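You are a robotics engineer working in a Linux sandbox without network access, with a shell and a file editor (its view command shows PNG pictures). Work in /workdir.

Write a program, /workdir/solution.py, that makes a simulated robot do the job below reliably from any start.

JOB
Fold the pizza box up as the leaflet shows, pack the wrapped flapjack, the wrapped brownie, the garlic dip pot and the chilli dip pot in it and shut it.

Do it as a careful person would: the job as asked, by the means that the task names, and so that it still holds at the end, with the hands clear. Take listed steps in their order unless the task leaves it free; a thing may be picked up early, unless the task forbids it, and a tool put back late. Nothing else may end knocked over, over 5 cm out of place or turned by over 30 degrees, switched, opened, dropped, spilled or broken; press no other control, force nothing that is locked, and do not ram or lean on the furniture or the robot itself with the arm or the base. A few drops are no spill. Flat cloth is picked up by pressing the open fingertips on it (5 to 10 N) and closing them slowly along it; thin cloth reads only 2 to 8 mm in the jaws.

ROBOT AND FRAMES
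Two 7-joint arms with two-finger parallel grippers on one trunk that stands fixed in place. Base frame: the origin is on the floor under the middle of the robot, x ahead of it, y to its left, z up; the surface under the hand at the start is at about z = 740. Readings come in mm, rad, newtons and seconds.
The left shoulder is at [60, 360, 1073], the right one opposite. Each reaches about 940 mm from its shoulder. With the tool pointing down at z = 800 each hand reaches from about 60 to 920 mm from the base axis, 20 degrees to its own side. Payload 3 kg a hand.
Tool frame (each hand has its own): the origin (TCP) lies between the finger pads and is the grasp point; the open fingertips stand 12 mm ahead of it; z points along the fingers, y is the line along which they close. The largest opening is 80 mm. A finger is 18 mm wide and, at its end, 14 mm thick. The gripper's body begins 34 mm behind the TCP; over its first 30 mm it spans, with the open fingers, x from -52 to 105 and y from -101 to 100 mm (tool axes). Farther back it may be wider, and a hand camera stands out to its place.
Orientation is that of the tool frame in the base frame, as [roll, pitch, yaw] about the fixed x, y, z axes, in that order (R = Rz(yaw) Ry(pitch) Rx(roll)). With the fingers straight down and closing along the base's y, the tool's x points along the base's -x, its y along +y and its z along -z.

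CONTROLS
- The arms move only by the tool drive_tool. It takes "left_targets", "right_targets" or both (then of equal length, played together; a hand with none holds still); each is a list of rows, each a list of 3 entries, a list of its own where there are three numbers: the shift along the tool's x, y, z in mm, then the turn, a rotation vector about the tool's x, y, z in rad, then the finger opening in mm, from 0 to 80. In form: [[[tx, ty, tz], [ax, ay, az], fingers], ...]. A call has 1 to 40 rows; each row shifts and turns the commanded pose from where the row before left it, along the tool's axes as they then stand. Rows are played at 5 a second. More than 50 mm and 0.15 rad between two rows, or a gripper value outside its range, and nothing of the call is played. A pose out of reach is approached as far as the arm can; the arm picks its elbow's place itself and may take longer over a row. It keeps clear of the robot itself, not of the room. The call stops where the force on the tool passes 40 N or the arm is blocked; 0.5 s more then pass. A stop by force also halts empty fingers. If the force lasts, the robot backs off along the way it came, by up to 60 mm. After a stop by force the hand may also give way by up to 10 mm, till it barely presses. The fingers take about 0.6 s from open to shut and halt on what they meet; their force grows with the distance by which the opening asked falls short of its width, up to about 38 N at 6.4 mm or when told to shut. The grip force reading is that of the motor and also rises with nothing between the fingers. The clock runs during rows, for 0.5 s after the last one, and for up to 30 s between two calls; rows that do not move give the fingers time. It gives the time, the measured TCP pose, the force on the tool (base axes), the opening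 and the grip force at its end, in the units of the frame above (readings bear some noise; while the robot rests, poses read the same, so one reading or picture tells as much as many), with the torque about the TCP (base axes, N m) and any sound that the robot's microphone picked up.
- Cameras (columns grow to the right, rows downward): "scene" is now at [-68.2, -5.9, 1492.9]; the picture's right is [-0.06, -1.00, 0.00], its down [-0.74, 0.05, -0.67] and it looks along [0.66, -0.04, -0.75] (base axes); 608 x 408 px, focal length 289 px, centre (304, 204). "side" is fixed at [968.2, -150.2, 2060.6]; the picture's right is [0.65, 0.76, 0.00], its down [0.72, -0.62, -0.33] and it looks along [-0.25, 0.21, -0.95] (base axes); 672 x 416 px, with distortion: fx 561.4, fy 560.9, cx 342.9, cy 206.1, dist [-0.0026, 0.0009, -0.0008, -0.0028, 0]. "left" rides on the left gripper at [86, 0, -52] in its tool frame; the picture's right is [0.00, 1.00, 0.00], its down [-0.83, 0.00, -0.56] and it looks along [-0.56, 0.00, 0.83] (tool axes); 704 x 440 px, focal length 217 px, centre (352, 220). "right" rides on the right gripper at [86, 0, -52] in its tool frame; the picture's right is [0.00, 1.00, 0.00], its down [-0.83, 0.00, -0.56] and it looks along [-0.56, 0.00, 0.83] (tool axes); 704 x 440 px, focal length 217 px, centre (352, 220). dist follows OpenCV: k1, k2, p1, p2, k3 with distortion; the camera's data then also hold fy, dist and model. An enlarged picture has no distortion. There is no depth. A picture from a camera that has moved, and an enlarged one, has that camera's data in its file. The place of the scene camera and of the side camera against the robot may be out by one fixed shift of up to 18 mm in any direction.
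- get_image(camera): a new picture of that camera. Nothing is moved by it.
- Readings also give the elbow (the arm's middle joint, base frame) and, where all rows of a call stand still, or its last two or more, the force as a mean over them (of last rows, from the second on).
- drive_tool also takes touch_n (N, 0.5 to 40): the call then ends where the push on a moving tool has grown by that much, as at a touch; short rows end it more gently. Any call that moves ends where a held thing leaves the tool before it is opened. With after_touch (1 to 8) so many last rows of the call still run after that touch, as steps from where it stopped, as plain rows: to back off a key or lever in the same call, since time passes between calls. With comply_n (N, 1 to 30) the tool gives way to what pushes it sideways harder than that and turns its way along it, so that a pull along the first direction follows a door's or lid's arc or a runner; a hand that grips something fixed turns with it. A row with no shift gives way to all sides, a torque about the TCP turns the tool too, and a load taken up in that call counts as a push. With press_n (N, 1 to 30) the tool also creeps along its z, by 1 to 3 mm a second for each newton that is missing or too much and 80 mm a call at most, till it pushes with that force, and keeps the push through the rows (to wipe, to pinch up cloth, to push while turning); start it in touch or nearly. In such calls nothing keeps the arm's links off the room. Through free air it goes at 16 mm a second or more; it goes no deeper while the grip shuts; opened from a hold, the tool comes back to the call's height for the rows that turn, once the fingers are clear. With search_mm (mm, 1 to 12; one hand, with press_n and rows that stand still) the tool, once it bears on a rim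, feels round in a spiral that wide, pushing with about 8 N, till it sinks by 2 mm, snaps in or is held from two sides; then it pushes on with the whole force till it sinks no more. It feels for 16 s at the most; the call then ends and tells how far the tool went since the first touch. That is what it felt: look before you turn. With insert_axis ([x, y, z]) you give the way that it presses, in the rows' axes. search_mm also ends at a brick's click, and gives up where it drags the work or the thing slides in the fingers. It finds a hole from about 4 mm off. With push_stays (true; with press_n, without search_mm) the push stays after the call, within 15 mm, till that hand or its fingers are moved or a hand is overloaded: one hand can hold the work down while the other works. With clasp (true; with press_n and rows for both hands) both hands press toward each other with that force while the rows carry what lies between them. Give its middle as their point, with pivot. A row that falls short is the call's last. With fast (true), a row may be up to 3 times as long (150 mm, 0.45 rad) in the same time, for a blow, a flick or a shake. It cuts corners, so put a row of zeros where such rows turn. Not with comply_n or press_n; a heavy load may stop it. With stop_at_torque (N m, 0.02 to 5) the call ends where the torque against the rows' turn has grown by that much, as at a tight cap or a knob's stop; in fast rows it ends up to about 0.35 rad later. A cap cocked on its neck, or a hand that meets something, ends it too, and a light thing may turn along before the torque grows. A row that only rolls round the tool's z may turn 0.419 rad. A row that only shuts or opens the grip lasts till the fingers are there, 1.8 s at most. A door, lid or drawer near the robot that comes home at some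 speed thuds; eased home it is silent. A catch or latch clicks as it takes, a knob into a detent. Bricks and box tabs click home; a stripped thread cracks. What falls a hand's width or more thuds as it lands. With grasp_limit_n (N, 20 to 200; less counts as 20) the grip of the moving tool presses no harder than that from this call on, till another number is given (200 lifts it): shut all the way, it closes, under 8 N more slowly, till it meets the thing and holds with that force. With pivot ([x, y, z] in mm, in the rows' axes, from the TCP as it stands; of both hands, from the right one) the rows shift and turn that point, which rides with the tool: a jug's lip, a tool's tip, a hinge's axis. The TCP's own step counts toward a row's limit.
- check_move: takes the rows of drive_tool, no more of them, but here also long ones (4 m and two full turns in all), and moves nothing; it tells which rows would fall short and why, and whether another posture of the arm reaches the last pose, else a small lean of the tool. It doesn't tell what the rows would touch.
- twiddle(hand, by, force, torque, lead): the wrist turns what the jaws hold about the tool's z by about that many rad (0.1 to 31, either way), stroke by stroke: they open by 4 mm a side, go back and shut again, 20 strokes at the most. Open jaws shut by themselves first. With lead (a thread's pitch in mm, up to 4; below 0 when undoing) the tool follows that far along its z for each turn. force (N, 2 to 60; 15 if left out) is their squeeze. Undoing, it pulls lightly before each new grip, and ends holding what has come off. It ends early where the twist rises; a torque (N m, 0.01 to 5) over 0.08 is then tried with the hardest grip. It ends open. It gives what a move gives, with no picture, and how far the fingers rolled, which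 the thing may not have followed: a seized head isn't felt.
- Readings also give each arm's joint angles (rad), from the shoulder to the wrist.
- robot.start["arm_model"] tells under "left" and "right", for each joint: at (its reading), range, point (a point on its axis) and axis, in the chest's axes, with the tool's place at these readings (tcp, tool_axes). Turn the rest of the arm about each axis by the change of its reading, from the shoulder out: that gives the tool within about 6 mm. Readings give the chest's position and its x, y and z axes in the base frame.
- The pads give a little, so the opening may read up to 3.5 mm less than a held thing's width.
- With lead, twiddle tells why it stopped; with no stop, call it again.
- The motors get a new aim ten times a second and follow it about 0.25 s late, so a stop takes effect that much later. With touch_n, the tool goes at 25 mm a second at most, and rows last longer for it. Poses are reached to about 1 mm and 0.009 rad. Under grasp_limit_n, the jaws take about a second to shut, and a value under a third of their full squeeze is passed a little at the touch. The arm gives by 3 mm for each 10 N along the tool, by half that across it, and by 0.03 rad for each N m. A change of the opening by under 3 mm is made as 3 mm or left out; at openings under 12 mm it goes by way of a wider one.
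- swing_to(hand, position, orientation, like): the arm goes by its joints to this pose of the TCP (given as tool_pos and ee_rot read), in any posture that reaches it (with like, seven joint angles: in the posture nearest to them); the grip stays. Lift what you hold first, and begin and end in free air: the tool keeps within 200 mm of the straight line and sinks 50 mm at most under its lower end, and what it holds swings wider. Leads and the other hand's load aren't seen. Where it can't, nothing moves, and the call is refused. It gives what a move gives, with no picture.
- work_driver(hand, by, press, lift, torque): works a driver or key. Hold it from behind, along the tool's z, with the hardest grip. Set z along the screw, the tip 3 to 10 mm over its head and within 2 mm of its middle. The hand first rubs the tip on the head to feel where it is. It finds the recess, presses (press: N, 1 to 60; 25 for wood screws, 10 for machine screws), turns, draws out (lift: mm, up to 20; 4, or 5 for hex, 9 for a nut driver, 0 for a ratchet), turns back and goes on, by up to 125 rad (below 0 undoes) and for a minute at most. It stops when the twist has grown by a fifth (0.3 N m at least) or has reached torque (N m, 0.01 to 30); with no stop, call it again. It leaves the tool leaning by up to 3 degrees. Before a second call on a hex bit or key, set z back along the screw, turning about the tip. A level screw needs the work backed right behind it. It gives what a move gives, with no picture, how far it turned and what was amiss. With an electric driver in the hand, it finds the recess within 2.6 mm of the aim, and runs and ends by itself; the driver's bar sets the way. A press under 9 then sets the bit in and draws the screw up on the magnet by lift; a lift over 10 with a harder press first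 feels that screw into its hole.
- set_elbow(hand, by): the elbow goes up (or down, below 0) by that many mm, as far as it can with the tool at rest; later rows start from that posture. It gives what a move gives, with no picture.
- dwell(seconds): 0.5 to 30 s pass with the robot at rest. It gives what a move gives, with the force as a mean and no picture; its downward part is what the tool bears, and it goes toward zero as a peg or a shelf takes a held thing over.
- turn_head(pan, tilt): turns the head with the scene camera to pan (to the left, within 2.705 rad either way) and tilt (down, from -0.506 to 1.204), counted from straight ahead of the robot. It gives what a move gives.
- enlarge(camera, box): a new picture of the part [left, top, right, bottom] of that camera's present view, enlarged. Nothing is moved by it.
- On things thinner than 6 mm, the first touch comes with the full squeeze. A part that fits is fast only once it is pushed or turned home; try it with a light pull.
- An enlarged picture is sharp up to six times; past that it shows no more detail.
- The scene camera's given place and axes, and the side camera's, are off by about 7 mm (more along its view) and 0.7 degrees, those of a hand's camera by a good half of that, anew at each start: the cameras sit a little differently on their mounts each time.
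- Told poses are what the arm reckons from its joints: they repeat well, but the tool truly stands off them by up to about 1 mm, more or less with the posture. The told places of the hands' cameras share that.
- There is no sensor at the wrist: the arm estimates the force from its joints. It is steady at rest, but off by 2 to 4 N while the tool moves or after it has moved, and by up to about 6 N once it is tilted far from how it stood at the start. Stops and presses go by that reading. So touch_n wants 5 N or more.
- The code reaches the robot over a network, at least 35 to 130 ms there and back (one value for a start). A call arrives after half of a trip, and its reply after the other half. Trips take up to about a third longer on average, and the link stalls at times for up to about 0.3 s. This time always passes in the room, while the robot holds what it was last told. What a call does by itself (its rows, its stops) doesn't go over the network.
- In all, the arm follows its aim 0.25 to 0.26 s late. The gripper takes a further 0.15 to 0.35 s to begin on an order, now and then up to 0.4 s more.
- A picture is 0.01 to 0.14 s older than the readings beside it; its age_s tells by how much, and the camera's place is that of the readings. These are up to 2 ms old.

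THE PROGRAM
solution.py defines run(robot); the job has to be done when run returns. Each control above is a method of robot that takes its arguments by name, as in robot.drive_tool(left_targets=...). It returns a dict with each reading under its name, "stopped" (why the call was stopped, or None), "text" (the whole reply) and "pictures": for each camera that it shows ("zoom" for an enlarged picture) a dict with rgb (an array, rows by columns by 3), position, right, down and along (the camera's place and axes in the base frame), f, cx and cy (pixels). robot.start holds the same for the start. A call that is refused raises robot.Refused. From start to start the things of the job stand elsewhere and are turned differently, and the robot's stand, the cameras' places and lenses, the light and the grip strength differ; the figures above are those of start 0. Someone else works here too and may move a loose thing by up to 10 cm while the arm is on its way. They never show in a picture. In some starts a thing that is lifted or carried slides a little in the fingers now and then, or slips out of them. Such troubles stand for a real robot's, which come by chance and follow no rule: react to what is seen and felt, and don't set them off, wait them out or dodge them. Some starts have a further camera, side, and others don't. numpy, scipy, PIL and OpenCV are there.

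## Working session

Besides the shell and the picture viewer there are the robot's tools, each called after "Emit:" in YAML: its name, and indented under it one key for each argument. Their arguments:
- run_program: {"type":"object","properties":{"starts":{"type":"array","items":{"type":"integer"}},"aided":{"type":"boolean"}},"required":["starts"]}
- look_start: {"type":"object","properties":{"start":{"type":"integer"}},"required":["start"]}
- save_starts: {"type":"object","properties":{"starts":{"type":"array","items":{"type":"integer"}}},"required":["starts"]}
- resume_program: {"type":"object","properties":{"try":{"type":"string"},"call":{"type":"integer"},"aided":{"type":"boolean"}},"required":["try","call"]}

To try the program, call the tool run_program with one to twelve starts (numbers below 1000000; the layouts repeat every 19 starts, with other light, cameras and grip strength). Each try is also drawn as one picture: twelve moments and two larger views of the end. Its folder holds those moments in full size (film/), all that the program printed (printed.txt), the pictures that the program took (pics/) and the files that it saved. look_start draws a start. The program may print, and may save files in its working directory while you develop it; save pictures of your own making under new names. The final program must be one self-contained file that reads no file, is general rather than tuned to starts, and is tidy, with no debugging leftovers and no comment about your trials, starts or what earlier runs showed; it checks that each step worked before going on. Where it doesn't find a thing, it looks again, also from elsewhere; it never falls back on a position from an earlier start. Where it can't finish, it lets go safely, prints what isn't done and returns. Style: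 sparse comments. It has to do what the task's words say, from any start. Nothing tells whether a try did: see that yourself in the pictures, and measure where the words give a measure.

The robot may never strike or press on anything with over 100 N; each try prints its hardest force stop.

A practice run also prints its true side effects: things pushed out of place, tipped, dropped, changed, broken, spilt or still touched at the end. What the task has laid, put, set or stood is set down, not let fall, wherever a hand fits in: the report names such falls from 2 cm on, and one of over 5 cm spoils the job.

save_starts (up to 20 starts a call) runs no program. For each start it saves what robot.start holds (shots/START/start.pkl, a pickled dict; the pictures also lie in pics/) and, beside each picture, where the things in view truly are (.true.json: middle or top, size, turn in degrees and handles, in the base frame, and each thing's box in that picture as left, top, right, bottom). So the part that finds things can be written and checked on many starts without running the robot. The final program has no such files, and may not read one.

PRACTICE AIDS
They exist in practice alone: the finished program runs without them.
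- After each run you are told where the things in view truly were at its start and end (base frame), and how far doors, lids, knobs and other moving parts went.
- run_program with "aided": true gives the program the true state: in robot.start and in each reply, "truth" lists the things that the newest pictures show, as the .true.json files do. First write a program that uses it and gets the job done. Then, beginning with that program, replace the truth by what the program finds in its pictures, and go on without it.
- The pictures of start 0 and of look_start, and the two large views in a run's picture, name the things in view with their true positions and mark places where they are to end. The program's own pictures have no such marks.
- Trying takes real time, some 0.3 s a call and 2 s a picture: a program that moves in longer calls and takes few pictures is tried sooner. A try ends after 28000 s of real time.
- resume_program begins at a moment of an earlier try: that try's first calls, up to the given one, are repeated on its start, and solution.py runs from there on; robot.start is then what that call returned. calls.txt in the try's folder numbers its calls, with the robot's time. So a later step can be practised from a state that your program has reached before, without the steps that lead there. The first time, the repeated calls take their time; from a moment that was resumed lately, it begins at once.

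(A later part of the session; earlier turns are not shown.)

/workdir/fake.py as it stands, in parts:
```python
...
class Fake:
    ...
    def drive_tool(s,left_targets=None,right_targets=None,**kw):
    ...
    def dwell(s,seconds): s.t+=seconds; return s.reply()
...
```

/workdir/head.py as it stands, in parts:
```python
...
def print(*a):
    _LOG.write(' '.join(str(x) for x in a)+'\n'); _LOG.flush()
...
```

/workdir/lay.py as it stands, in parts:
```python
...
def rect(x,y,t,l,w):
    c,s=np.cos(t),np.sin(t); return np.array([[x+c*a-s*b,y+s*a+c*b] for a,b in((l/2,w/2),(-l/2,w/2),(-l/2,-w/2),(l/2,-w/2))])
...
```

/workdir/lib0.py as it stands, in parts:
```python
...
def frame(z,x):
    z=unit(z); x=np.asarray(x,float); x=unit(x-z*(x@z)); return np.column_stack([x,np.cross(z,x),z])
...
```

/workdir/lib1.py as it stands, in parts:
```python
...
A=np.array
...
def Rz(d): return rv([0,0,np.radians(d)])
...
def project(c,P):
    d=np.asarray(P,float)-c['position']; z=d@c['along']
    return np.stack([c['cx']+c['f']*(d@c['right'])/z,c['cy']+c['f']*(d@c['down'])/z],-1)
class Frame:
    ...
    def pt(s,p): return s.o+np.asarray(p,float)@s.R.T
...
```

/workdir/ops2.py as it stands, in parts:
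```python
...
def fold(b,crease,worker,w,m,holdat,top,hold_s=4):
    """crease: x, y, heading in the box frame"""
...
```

```bash
cd /workdir; cat geom.py; cat > stat.py <<'E'
import pickle,json,glob,numpy as np,cv2
exec(open('lib1.py').read())
for n in range(0,19,2):
    s=pickle.load(open(f'shots/{n}/start.pkl','rb')); T_={}
    for f in glob.glob(f'shots/{n}/pics/*.true.json'):
        for t in json.load(open(f))['things']: T_[t['name']]=t
    bx=T_['pizza box']; F=Frame((*bx['centre'][:2],740),bx['yaw']); o=[]
    for cam in('scene','left'):
        c=s['pictures'][cam]; im=cv2.blur(c['rgb'].astype('f4'),(3,3))+2
        def at(P):
            u,v=project(c,P).round().astype(int)
            if not(0<=u<im.shape[1] and 0<=v<im.shape[0]): return '-'
            r,g,b=im[v,u]; return f"{g:3.0f} {np.log(r/g):+.2f} {np.log(g/b):+.2f}"
        o+=[cam[0],'card',at(F.pt((0,40,3))),'tab',at(F.pt((-170,0,0)))]
        if cam=='scene': o+=['floor',at(A([420,300,0])),'flap',at(A(T_['wrapped flapjack']['centre'])+Rz(T_['wrapped flapjack']['yaw'])@[40,0,11])]
    print(n,*o,s['pictures']['left']['f'],s['pictures']['left']['rgb'].shape[:2])
print(s['pictures']['left'].keys())
E
python3 stat.py; python3 - <<'E'
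from PIL import Image
ims=[Image.open(f'/workdir/shots/{n}/pics/000_{c}.png') for n,c in((3,'left'),(10,'right'))]
M=Image.new('RGB',(1408,440)); [M.paste(i,(704*k,0)) for k,i in enumerate(ims)]; M.save('/workdir/v/a.png')
E
```

```text
import json,glob,os,numpy as np,collections
A=collections.defaultdict(list)
for s in range(19):
    T={}
    for f in glob.glob(f'shots/{s}/pics/*.true.json'):
        for t in json.load(open(f))['things']: T[t['name']]=t
    b=T['pizza box'];c=np.array(b['centre']);
    a=np.radians(b['yaw'])
    R=np.array([[np.cos(a),np.sin(a),0],[-np.sin(a),np.cos(a),0],[0,0,1]])
    for n,t in T.items():
        if n.startswith('pizza box ') and 'pivot' in t:
            for k in ('centre','pivot'): A[n,k].append(R@(np.array(t[k])-c))
            if 'handles' in t: A[n,'h'].append(R@(np.array(t['handles'][0])-c))
            A[n,'axis'].append(R@np.array(t['axis']))
            A[n,'now'].append([t['now']]+t['shut_open'])
for k in sorted(A): print(k,len(A[k]),np.mean(A[k],0).round(1))
print([json.load(open(f'shots/{s}/pics/000_scene.json'))['f'] for s in range(19)])
0 s card 123 +0.17 +0.32 tab 110 +0.01 +0.01 floor  53 +0.69 +0.46 flap 144 +0.21 +0.49 l card 135 +0.18 +0.30 tab 125 +0.01 +0.03 217.0 (440, 704)
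2 s card 101 +0.19 +0.33 tab 103 +0.01 +0.05 floor  40 +0.02 -0.01 flap  89 +0.23 +0.49 l card 151 +0.16 +0.32 tab 149 -0.01 +0.05 217.0 (440, 704)
4 s card 134 +0.11 +0.24 tab 132 -0.06 -0.03 floor  56 +0.50 +0.15 flap 145 +0.17 +0.41 l card 144 +0.13 +0.28 tab 148 -0.04 +0.01 217.0 (440, 704)
6 s card 138 +0.16 +0.34 tab 123 +0.00 +0.08 floor  41 +0.66 +0.44 flap 106 -0.46 +0.42 l card 121 +0.17 +0.32 tab 112 +0.00 +0.05 217.0 (440, 704)
8 s card 128 +0.16 +0.30 tab 119 -0.01 +0.03 floor  52 +0.67 +0.39 flap 113 -0.04 +0.45 l card 150 +0.09 +0.26 tab 143 -0.08 -0.00 217.0 (440, 704)
10 s card 124 +0.16 +0.33 tab 112 -0.02 +0.07 floor  50 +0.54 +0.36 flap 144 +0.14 +0.48 l card 159 +0.15 +0.32 tab 142 -0.03 +0.06 217.0 (440, 704)
12 s card 116 +0.16 +0.31 tab 115 -0.02 +0.05 floor  45 +0.68 +0.43 flap 125 +0.20 +0.54 l card 112 +0.18 +0.36 tab - 217.0 (440, 704)
14 s card 143 +0.14 +0.34 tab 124 -0.02 +0.08 floor  54 +0.59 +0.43 flap 134 -0.01 +0.08 l card 127 +0.17 +0.34 tab 121 +0.00 +0.08 217.0 (440, 704)
16 s card 126 +0.20 +0.32 tab 127 +0.03 +0.04 floor  43 +0.61 +0.31 flap 152 +0.23 +0.42 l card 156 +0.17 +0.34 tab 156 +0.01 +0.07 217.0 (440, 704)
18 s card 134 +0.19 +0.34 tab 133 +0.03 +0.07 floor  51 +0.16 +0.07 flap 158 +0.22 +0.42 l card 141 +0.20 +0.35 tab 139 +0.03 +0.08 217.0 (440, 704)
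dict_keys(['position', 'right', 'down', 'along', 'f', 'cx', 'cy', 'age_s', 'rgb'])
```

View /workdir/v/a.png

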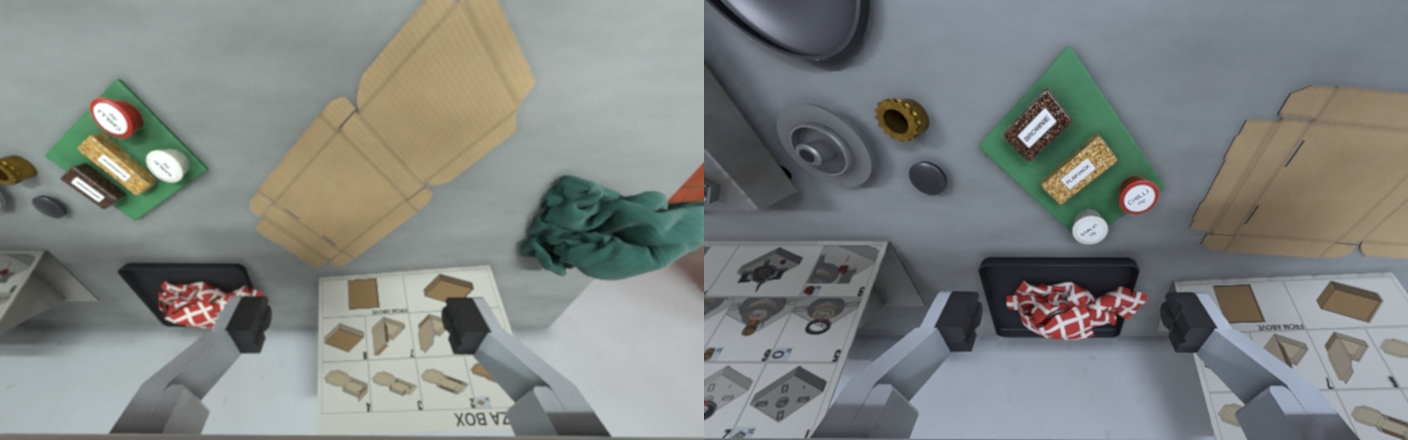

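```bash
cd /workdir; mkdir -p src; cat > src/a_base.py <<'E'
"""Folds the pizza box as the leaflet shows, packs the four sides and shuts it.

Lengths are in mm, angles in degrees. The box frame has its origin under the middle of the
base, x across the box, y toward the lid and z up.
"""
import cv2
import numpy as np
from scipy.spatial.transform import Rotation

TABLE = 740.0
HANDS = ('left', 'right')
OTHER = {'left': 'right', 'right': 'left'}
TIP = (0, 0, 12)
STILL = [(None, None, None)]


class Trouble(Exception):
    """A step did not go as planned."""


def vec(*values):
    return np.array(values, float)


def sin(a):
    return np.sin(np.radians(a))


def cos(a):
    return np.cos(np.radians(a))


def wrap(a, span=360):
    return (a + span / 2) % span - span / 2


def rot_x(a):
    return np.array([[1, 0, 0], [0, cos(a), -sin(a)], [0, sin(a), cos(a)]])


def rot_y(a):
    return np.array([[cos(a), 0, sin(a)], [0, 1, 0], [-sin(a), 0, cos(a)]])


def rot_z(a):
    return np.array([[cos(a), -sin(a), 0], [sin(a), cos(a), 0], [0, 0, 1]])


def turned(rotvec):
    return Rotation.from_rotvec(rotvec).as_matrix()


def down(head, lean=0, toward=None):
    """Fingers down, camera on the side `head`, wrist leaning to the side `toward`."""
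    toward = head if toward is None else toward
    return rot_z(toward) @ rot_y(lean) @ rot_z(head - toward) @ np.diag([1., -1, -1])


class Frame:
    def __init__(self, origin, axes):
        self.origin, self.axes = np.asarray(origin, float), axes
        self.yaw = np.degrees(np.arctan2(axes[1, 0], axes[0, 0]))

    @staticmethod
    def flat(x, y, yaw, z=TABLE):
        return Frame((x, y, z), rot_z(yaw))

    @property
    def place(self):
        return vec(*self.origin[:2], self.yaw)

    def point(self, p):
        return self.origin + np.asarray(p, float) @ self.axes.T

    def local(self, p):
        return (np.asarray(p, float) - self.origin) @ self.axes

    def sub(self, x, y, yaw=0):
        return Frame(self.point((x, y, 0)), self.axes @ rot_z(yaw))

    def hinged(self, pivot, rotation):
        """This frame after a turn about one of its points."""
        return Frame(self.point(pivot - rotation @ pivot), self.axes @ rotation)

    def __call__(self, p, rotation, opening=None, at=TIP):
        """The waypoint that puts the tool's point `at` on the point p of this frame."""
        rotation = self.axes @ rotation
        return self.point(p) - rotation @ np.asarray(at, float), rotation, opening


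ROOM = Frame.flat(0, 0, 0)


class Arms:
    """Drives the hands through waypoints (position, rotation, opening); None keeps a value."""

    def __init__(self, robot):
        self.robot, self.reading, self.heard = robot, robot.start, ''
        self.aim = {h: self.pose(h) for h in HANDS}
        self.grip = {h: float(np.clip(self.opening(h), 0, 80)) for h in HANDS}

    def pose(self, hand):
        rotation = Rotation.from_euler('xyz', self.reading[hand + '_ee_rot']).as_matrix()
        return vec(*self.reading[hand + '_tool_pos']), rotation

    def tip(self, hand):
        position, rotation = self.pose(hand)
        return position + rotation @ TIP

    def force(self, hand):
        return vec(*self.reading.get(hand + '_mean force', self.reading[hand + '_ft_force']))

    def load(self, hand):
        return np.linalg.norm(self.force(hand))

    def opening(self, hand):
        return self.reading[hand + '_opening']

    def wait(self, seconds):
        self.reading = self.robot.dwell(seconds=seconds)

    def spread(self, hand, way, step):
        """One waypoint for each row."""
        (p, rotation), grip, rows = self.aim[hand], self.grip[hand], []
        for q, goal, opening in way:
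            q, goal = p if q is None else q, rotation if goal is None else goal
            grip = grip if opening is None else float(np.clip(opening, 0, 80))
            turn = Rotation.from_matrix(rotation.T @ goal).as_rotvec()
            n = int(max(np.linalg.norm(q - p) / step, np.linalg.norm(turn) / .145) - 1e-6) + 1
            rows += [(p + (q - p) * i / n, rotation @ turned(turn * i / n), grip) for i in range(1, n + 1)]
            p, rotation = q, goal
        return rows

    def go(self, ways, step=45, **options):
        """Plays the ways together. Raises Trouble where a hand is stopped or falls short."""
        left = {h: self.spread(h, way, step) for h, way in ways.items()}
        count = max(map(len, left.values()))
        left = {h: rows + rows[-1:] * (count - len(rows)) for h, rows in left.items()}
        while count:
            targets = {}
            for hand, rows in left.items():
                (p, rotation), targets[hand + '_targets'] = self.aim[hand], []
                for q, goal, grip in rows[:40]:
                    turn = Rotation.from_matrix(rotation.T @ goal).as_rotvec()
                    targets[hand + '_targets'].append([((q - p) @ rotation).tolist(), turn.tolist(), grip])
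                    p, rotation = q, goal
            self.reading = self.robot.drive_tool(**targets, **options)
            text, stopped = self.reading['text'], self.reading['stopped']
            self.heard += ''.join(line for line in text.split('\n') if line.startswith('heard'))
            if stopped or 'out of reach' in text:
                for hand, rows in left.items():
                    self.aim[hand], self.grip[hand] = self.pose(hand), rows[min(count, 40) - 1][2]
                if 'left the tool' not in (stopped or ''):
                    raise Trouble(stopped or 'a pose is out of reach')
                row = int(stopped.split('row ')[1].split()[0].strip(':;,'))
                return self.go({h: rows[min(row, count) - 1:] for h, rows in left.items()}, step, **options)
            for hand, rows in left.items():
                *self.aim[hand], self.grip[hand] = rows[min(count, 40) - 1]
                left[hand] = rows[40:]
            count = max(0, count - 40)

    def up(self, hand, height):
        p, rotation = self.aim[hand]
        rise = TABLE + height - (p + rotation @ TIP)[2]
        return [(p + (0, 0, rise * k), rotation, None) for k in (.4, 1)] if rise > 1 else []

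    def around(self, hand, goal, start=None):
        """Waypoints to the goal that turn the wrist the way it can go."""
        p, rotation = (start or self.aim[hand])[:2]
        middle = 115 if hand == 'left' else 245
        a, b = [middle + wrap(np.degrees(np.arctan2(r[0, 1], -r[1, 1])) - middle) for r in (rotation, goal[1])]
        return [goal] if abs(a - b) < 120 else [((p + goal[0]) / 2, down((a + b) / 2), goal[2]), goal]

    def travel(self, goals, height=75):
        """Lifts the hands, takes them across and lowers them onto their goals."""
        ways = {}
        for hand, (p, rotation, opening) in goals.items():
            way = self.up(hand, height)
            over = p + (0, 0, max(0, TABLE + height - (p + rotation @ TIP)[2]))
            ways[hand] = way + self.around(hand, (over, rotation, opening), way and way[-1]) + [goals[hand]]
        self.go(ways)

    def press(self, hands, newtons):
        """Lowers hands that hover just over the card until each pushes with that force."""
        def lowered(hand, by):
            return self.aim[hand][0] - (0, 0, by), self.aim[hand][1], None
        free = {h: self.force(h)[2] for h in hands}
        self.go({h: [lowered(h, by) for by in np.linspace(3, 3 + newtons / 3, 3 + int(newtons / 5))] + STILL * 2
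                 for h in hands}, step=5)
        for _ in range(6):
            lack = {h: newtons + free[h] - self.force(h)[2] for h in hands}
            if max(map(abs, lack.values())) < 3.5:
                return
            self.go({h: [lowered(h, np.clip(lack[h] / 2.6, -4, 4))] + STILL * 2 for h in hands})
        raise Trouble('no firm touch')
E
cat > src/b_model.py <<'E'


def mirrored(x, y):
    """A symmetrical outline from its right half."""
    return list(zip(x, y)) + [(-a, b) for a, b in zip(x, y)][::-1]


# name: parent, a point of the crease, the heading from the crease onto the panel, the flat outline
PANELS = {
    'base': (None, None, None, mirrored((91.5, 91.5), (-96.5, 96.5))),
    'front': ('base', (0, -96.5), -90, mirrored((93, 93), (-135.6, -96.5))),
    'top': ('front', (0, -135.6), -90, mirrored((91, 91), (-142.4, -135.6))),
    'inner': ('top', (0, -142.4), -90, mirrored((85.5, 89), (-180, -142.4))),
    'back': ('base', (0, 96.5), 90, mirrored((92, 92), (96.5, 135.6))),
    'lid': ('back', (0, 135.6), 90, mirrored((86.5, 86.5), (135.6, 318.3))),
    'flap': ('lid', (0, 318.3), 90, mirrored((82, 82, 71), (318.3, 335, 349))),
}
for _side, _heading in ((1, 0), (-1, 180)):
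    for _name, _parent, _crease, _toward, _outline in (
            ('side', 'base', (91.5, 0), _heading, ((91.5, -93.3), (130.8, -93.3), (130.8, 93.3), (91.5, 93.3))),
            ('front ear', ('side', _side), (0, -93.3), -90,
             ((94, -93.3), (128.7, -93.3), (128.7, -125), (119, -143.5), (94, -143.5))),
            ('back ear', ('side', _side), (0, 93.3), 90,
             ((94, 93.3), (128.7, 93.3), (128.7, 123), (119, 139.5), (94, 139.5))),
            ('wing', 'lid', (86.5, 0), _heading, ((86.5, 141), (108, 156), (118, 175), (118, 300), (86.5, 312)))):
        PANELS[_name, _side] = (_parent, (_side * _crease[0], _crease[1]), _toward,
                                [(_side * x, y) for x, y in _outline])
CARD = 2.8


def panel_frames(box, fold):
    """For each panel, the frame that takes its flat coordinates into the room."""
    frames = {}
    for name, (parent, crease, heading, _) in PANELS.items():
        frames[name] = box if parent is None else frames[parent].hinged(
            vec(*crease, CARD / 2), rot_z(heading) @ rot_y(-fold.get(name, 0)) @ rot_z(-heading))
    return frames


def prism(outline, low, high):
    return np.array([(x, y, z) for z in (low, high) for x, y in outline])


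SLABS = {name: prism(panel[3], 0, CARD) for name, panel in PANELS.items()}


def box_solids(box, fold):
    return [frame.point(SLABS[name]) for name, frame in panel_frames(box, fold).items()]
E
cat > rectify.py <<'E'
"""average the flat blank over hand/side views, draw the model"""
import pickle,json,glob,sys
exec(open('src/a_base.py').read()); exec(open('src/b_model.py').read())
from PIL import Image
im=Image.open('v/rect.png'); print(im.size)
E
python3 rectify.py; cat rect.py
```

```text
(1890, 900)
import json,numpy as np,cv2
from PIL import Image
outs=[]
for n,y0,y1 in (('003',-200,150),('007',100,380)):
    c=json.load(open(f'runs/004_start16/pics/{n}_zoom.json')); im=np.array(Image.open(f'runs/004_start16/pics/{n}_zoom.png'))
    a=np.radians(8);S=3
    ys,xs=np.meshgrid(np.arange(y0*S,y1*S)/S,np.arange(-150*S,150*S)/S)
    P=np.stack([574+xs*np.cos(a)-ys*np.sin(a),161+xs*np.sin(a)+ys*np.cos(a),743+0*xs],-1)-c['position']
    z=P@c['along'];u=c['cx']+c['f']*(P@c['right'])/z;v=c['cy']+c['f']*(P@c['down'])/z
    o=cv2.remap(im,u.astype('f4'),v.astype('f4'),cv2.INTER_CUBIC)
    for y in range(y0,y1,10):
        cv2.line(o,((y-y0)*S,0),((y-y0)*S,12 if y%50 else 25),(255,0,0))
        if y%50==0: cv2.putText(o,str(y),((y-y0)*S,38),0,.5,(255,0,0))
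    for x in range(-150,150,10):
        cv2.line(o,(0,(x+150)*S),(12 if x%50 else 25,(x+150)*S),(255,0,0))
    outs.append(o)
Image.fromarray(np.hstack(outs)).save('v/rect.png')
```

```bash
cd /workdir && ls
```

```text
L
L2
dev.py
e1.py
e10.py
e11.py
e12.py
e13.py
e2.py
e3.py
e4.py
e5.py
e6.py
e7.py
e8.py
e9.py
fake.py
feas.py
geom.py
head.py
jc.py
keep_051.py
kin.py
lay.py
lib0.py
lib1.py
mk.sh
mont.py
ops1.py
ops2.py
ops3.py
ops4.py
ops5.py
ov.py
pics
rect.py
rectify.py
runs
shots
solution.py
src
start0
stat.py
summ.py
thumb.py
topmap.py
v
```

```bash
cd /workdir && cat src/a_base.py && cat src/b_model.py
```

```text
"""Folds the pizza box as the leaflet shows, packs the four sides and shuts it.

Lengths are in mm, angles in degrees. The box frame has its origin under the middle of the
base, x across the box, y toward the lid and z up.
"""
import cv2
import numpy as np
from scipy.spatial.transform import Rotation

TABLE = 740.0
HANDS = ('left', 'right')
OTHER = {'left': 'right', 'right': 'left'}
TIP = (0, 0, 12)
STILL = [(None, None, None)]


class Trouble(Exception):
    """A step did not go as planned."""


def vec(*values):
    return np.array(values, float)


def sin(a):
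    return np.sin(np.radians(a))


def cos(a):
    return np.cos(np.radians(a))


def wrap(a, span=360):
    return (a + span / 2) % span - span / 2


def rot_x(a):
    return np.array([[1, 0, 0], [0, cos(a), -sin(a)], [0, sin(a), cos(a)]])


def rot_y(a):
    return np.array([[cos(a), 0, sin(a)], [0, 1, 0], [-sin(a), 0, cos(a)]])


def rot_z(a):
    return np.array([[cos(a), -sin(a), 0], [sin(a), cos(a), 0], [0, 0, 1]])


def turned(rotvec):
    return Rotation.from_rotvec(rotvec).as_matrix()


def down(head, lean=0, toward=None):
    """Fingers down, camera on the side `head`, wrist leaning to the side `toward`."""
    toward = head if toward is None else toward
    return rot_z(toward) @ rot_y(lean) @ rot_z(head - toward) @ np.diag([1., -1, -1])


class Frame:
    def __init__(self, origin, axes):
        self.origin, self.axes = np.asarray(origin, float), axes
        self.yaw = np.degrees(np.arctan2(axes[1, 0], axes[0, 0]))

    @staticmethod
    def flat(x, y, yaw, z=TABLE):
        return Frame((x, y, z), rot_z(yaw))

    @property
    def place(self):
        return vec(*self.origin[:2], self.yaw)

    def point(self, p):
        return self.origin + np.asarray(p, float) @ self.axes.T

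    def local(self, p):
        return (np.asarray(p, float) - self.origin) @ self.axes

    def sub(self, x, y, yaw=0):
        return Frame(self.point((x, y, 0)), self.axes @ rot_z(yaw))

    def hinged(self, pivot, rotation):
        """This frame after a turn about one of its points."""
        return Frame(self.point(pivot - rotation @ pivot), self.axes @ rotation)

    def __call__(self, p, rotation, opening=None, at=TIP):
        """The waypoint that puts the tool's point `at` on the point p of this frame."""
        rotation = self.axes @ rotation
        return self.point(p) - rotation @ np.asarray(at, float), rotation, opening


ROOM = Frame.flat(0, 0, 0)


class Arms:
    """Drives the hands through waypoints (position, rotation, opening); None keeps a value."""

    def __init__(self, robot):
        self.robot, self.reading, self.heard = robot, robot.start, ''
        self.aim = {h: self.pose(h) for h in HANDS}
        self.grip = {h: float(np.clip(self.opening(h), 0, 80)) for h in HANDS}

    def pose(self, hand):
        rotation = Rotation.from_euler('xyz', self.reading[hand + '_ee_rot']).as_matrix()
        return vec(*self.reading[hand + '_tool_pos']), rotation

    def tip(self, hand):
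        position, rotation = self.pose(hand)
        return position + rotation @ TIP

    def force(self, hand):
        return vec(*self.reading.get(hand + '_mean force', self.reading[hand + '_ft_force']))

    def load(self, hand):
        return np.linalg.norm(self.force(hand))

    def opening(self, hand):
        return self.reading[hand + '_opening']

    def wait(self, seconds):
        self.reading = self.robot.dwell(seconds=seconds)

    def spread(self, hand, way, step):
        """One waypoint for each row."""
        (p, rotation), grip, rows = self.aim[hand], self.grip[hand], []
        for q, goal, opening in way:
            q, goal = p if q is None else q, rotation if goal is None else goal
            grip = grip if opening is None else float(np.clip(opening, 0, 80))
            turn = Rotation.from_matrix(rotation.T @ goal).as_rotvec()
            n = int(max(np.linalg.norm(q - p) / step, np.linalg.norm(turn) / .145) - 1e-6) + 1
            rows += [(p + (q - p) * i / n, rotation @ turned(turn * i / n), grip) for i in range(1, n + 1)]
            p, rotation = q, goal
        return rows

    def go(self, ways, step=45, **options):
        """Plays the ways together. Raises Trouble where a hand is stopped or falls short."""
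        left = {h: self.spread(h, way, step) for h, way in ways.items()}
        count = max(map(len, left.values()))
        left = {h: rows + rows[-1:] * (count - len(rows)) for h, rows in left.items()}
        while count:
            targets = {}
            for hand, rows in left.items():
                (p, rotation), targets[hand + '_targets'] = self.aim[hand], []
                for q, goal, grip in rows[:40]:
                    turn = Rotation.from_matrix(rotation.T @ goal).as_rotvec()
                    targets[hand + '_targets'].append([((q - p) @ rotation).tolist(), turn.tolist(), grip])
                    p, rotation = q, goal
            self.reading = self.robot.drive_tool(**targets, **options)
            text, stopped = self.reading['text'], self.reading['stopped']
            self.heard += ''.join(line for line in text.split('\n') if line.startswith('heard'))
            if stopped or 'out of reach' in text:
                for hand, rows in left.items():
                    self.aim[hand], self.grip[hand] = self.pose(hand), rows[min(count, 40) - 1][2]
                if 'left the tool' not in (stopped or ''):
                    raise Trouble(stopped or 'a pose is out of reach')
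                row = int(stopped.split('row ')[1].split()[0].strip(':;,'))
                return self.go({h: rows[min(row, count) - 1:] for h, rows in left.items()}, step, **options)
            for hand, rows in left.items():
                *self.aim[hand], self.grip[hand] = rows[min(count, 40) - 1]
                left[hand] = rows[40:]
            count = max(0, count - 40)

    def up(self, hand, height):
        p, rotation = self.aim[hand]
        rise = TABLE + height - (p + rotation @ TIP)[2]
        return [(p + (0, 0, rise * k), rotation, None) for k in (.4, 1)] if rise > 1 else []

    def around(self, hand, goal, start=None):
        """Waypoints to the goal that turn the wrist the way it can go."""
        p, rotation = (start or self.aim[hand])[:2]
        middle = 115 if hand == 'left' else 245
        a, b = [middle + wrap(np.degrees(np.arctan2(r[0, 1], -r[1, 1])) - middle) for r in (rotation, goal[1])]
        return [goal] if abs(a - b) < 120 else [((p + goal[0]) / 2, down((a + b) / 2), goal[2]), goal]

    def travel(self, goals, height=75):
        """Lifts the hands, takes them across and lowers them onto their goals."""
        ways = {}
        for hand, (p, rotation, opening) in goals.items():
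            way = self.up(hand, height)
            over = p + (0, 0, max(0, TABLE + height - (p + rotation @ TIP)[2]))
            ways[hand] = way + self.around(hand, (over, rotation, opening), way and way[-1]) + [goals[hand]]
        self.go(ways)

    def press(self, hands, newtons):
        """Lowers hands that hover just over the card until each pushes with that force."""
        def lowered(hand, by):
            return self.aim[hand][0] - (0, 0, by), self.aim[hand][1], None
        free = {h: self.force(h)[2] for h in hands}
        self.go({h: [lowered(h, by) for by in np.linspace(3, 3 + newtons / 3, 3 + int(newtons / 5))] + STILL * 2
                 for h in hands}, step=5)
        for _ in range(6):
            lack = {h: newtons + free[h] - self.force(h)[2] for h in hands}
            if max(map(abs, lack.values())) < 3.5:
                return
            self.go({h: [lowered(h, np.clip(lack[h] / 2.6, -4, 4))] + STILL * 2 for h in hands})
        raise Trouble('no firm touch')


def mirrored(x, y):
    """A symmetrical outline from its right half."""
    return list(zip(x, y)) + [(-a, b) for a, b in zip(x, y)][::-1]


# name: parent, a point of the crease, the heading from the crease onto the panel, the flat outline
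PANELS = {
    'base': (None, None, None, mirrored((91.5, 91.5), (-96.5, 96.5))),
    'front': ('base', (0, -96.5), -90, mirrored((93, 93), (-135.6, -96.5))),
    'top': ('front', (0, -135.6), -90, mirrored((91, 91), (-142.4, -135.6))),
    'inner': ('top', (0, -142.4), -90, mirrored((85.5, 89), (-180, -142.4))),
    'back': ('base', (0, 96.5), 90, mirrored((92, 92), (96.5, 135.6))),
    'lid': ('back', (0, 135.6), 90, mirrored((86.5, 86.5), (135.6, 318.3))),
    'flap': ('lid', (0, 318.3), 90, mirrored((82, 82, 71), (318.3, 335, 349))),
}
for _side, _heading in ((1, 0), (-1, 180)):
    for _name, _parent, _crease, _toward, _outline in (
            ('side', 'base', (91.5, 0), _heading, ((91.5, -93.3), (130.8, -93.3), (130.8, 93.3), (91.5, 93.3))),
            ('front ear', ('side', _side), (0, -93.3), -90,
             ((94, -93.3), (128.7, -93.3), (128.7, -125), (119, -143.5), (94, -143.5))),
            ('back ear', ('side', _side), (0, 93.3), 90,
             ((94, 93.3), (128.7, 93.3), (128.7, 123), (119, 139.5), (94, 139.5))),
            ('wing', 'lid', (86.5, 0), _heading, ((86.5, 141), (108, 156), (118, 175), (118, 300), (86.5, 312)))):
        PANELS[_name, _side] = (_parent, (_side * _crease[0], _crease[1]), _toward,
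                                [(_side * x, y) for x, y in _outline])
CARD = 2.8


def panel_frames(box, fold):
    """For each panel, the frame that takes its flat coordinates into the room."""
    frames = {}
    for name, (parent, crease, heading, _) in PANELS.items():
        frames[name] = box if parent is None else frames[parent].hinged(
            vec(*crease, CARD / 2), rot_z(heading) @ rot_y(-fold.get(name, 0)) @ rot_z(-heading))
    return frames


def prism(outline, low, high):
    return np.array([(x, y, z) for z in (low, high) for x, y in outline])


SLABS = {name: prism(panel[3], 0, CARD) for name, panel in PANELS.items()}


def box_solids(box, fold):
    return [frame.point(SLABS[name]) for name, frame in panel_frames(box, fold).items()]
```

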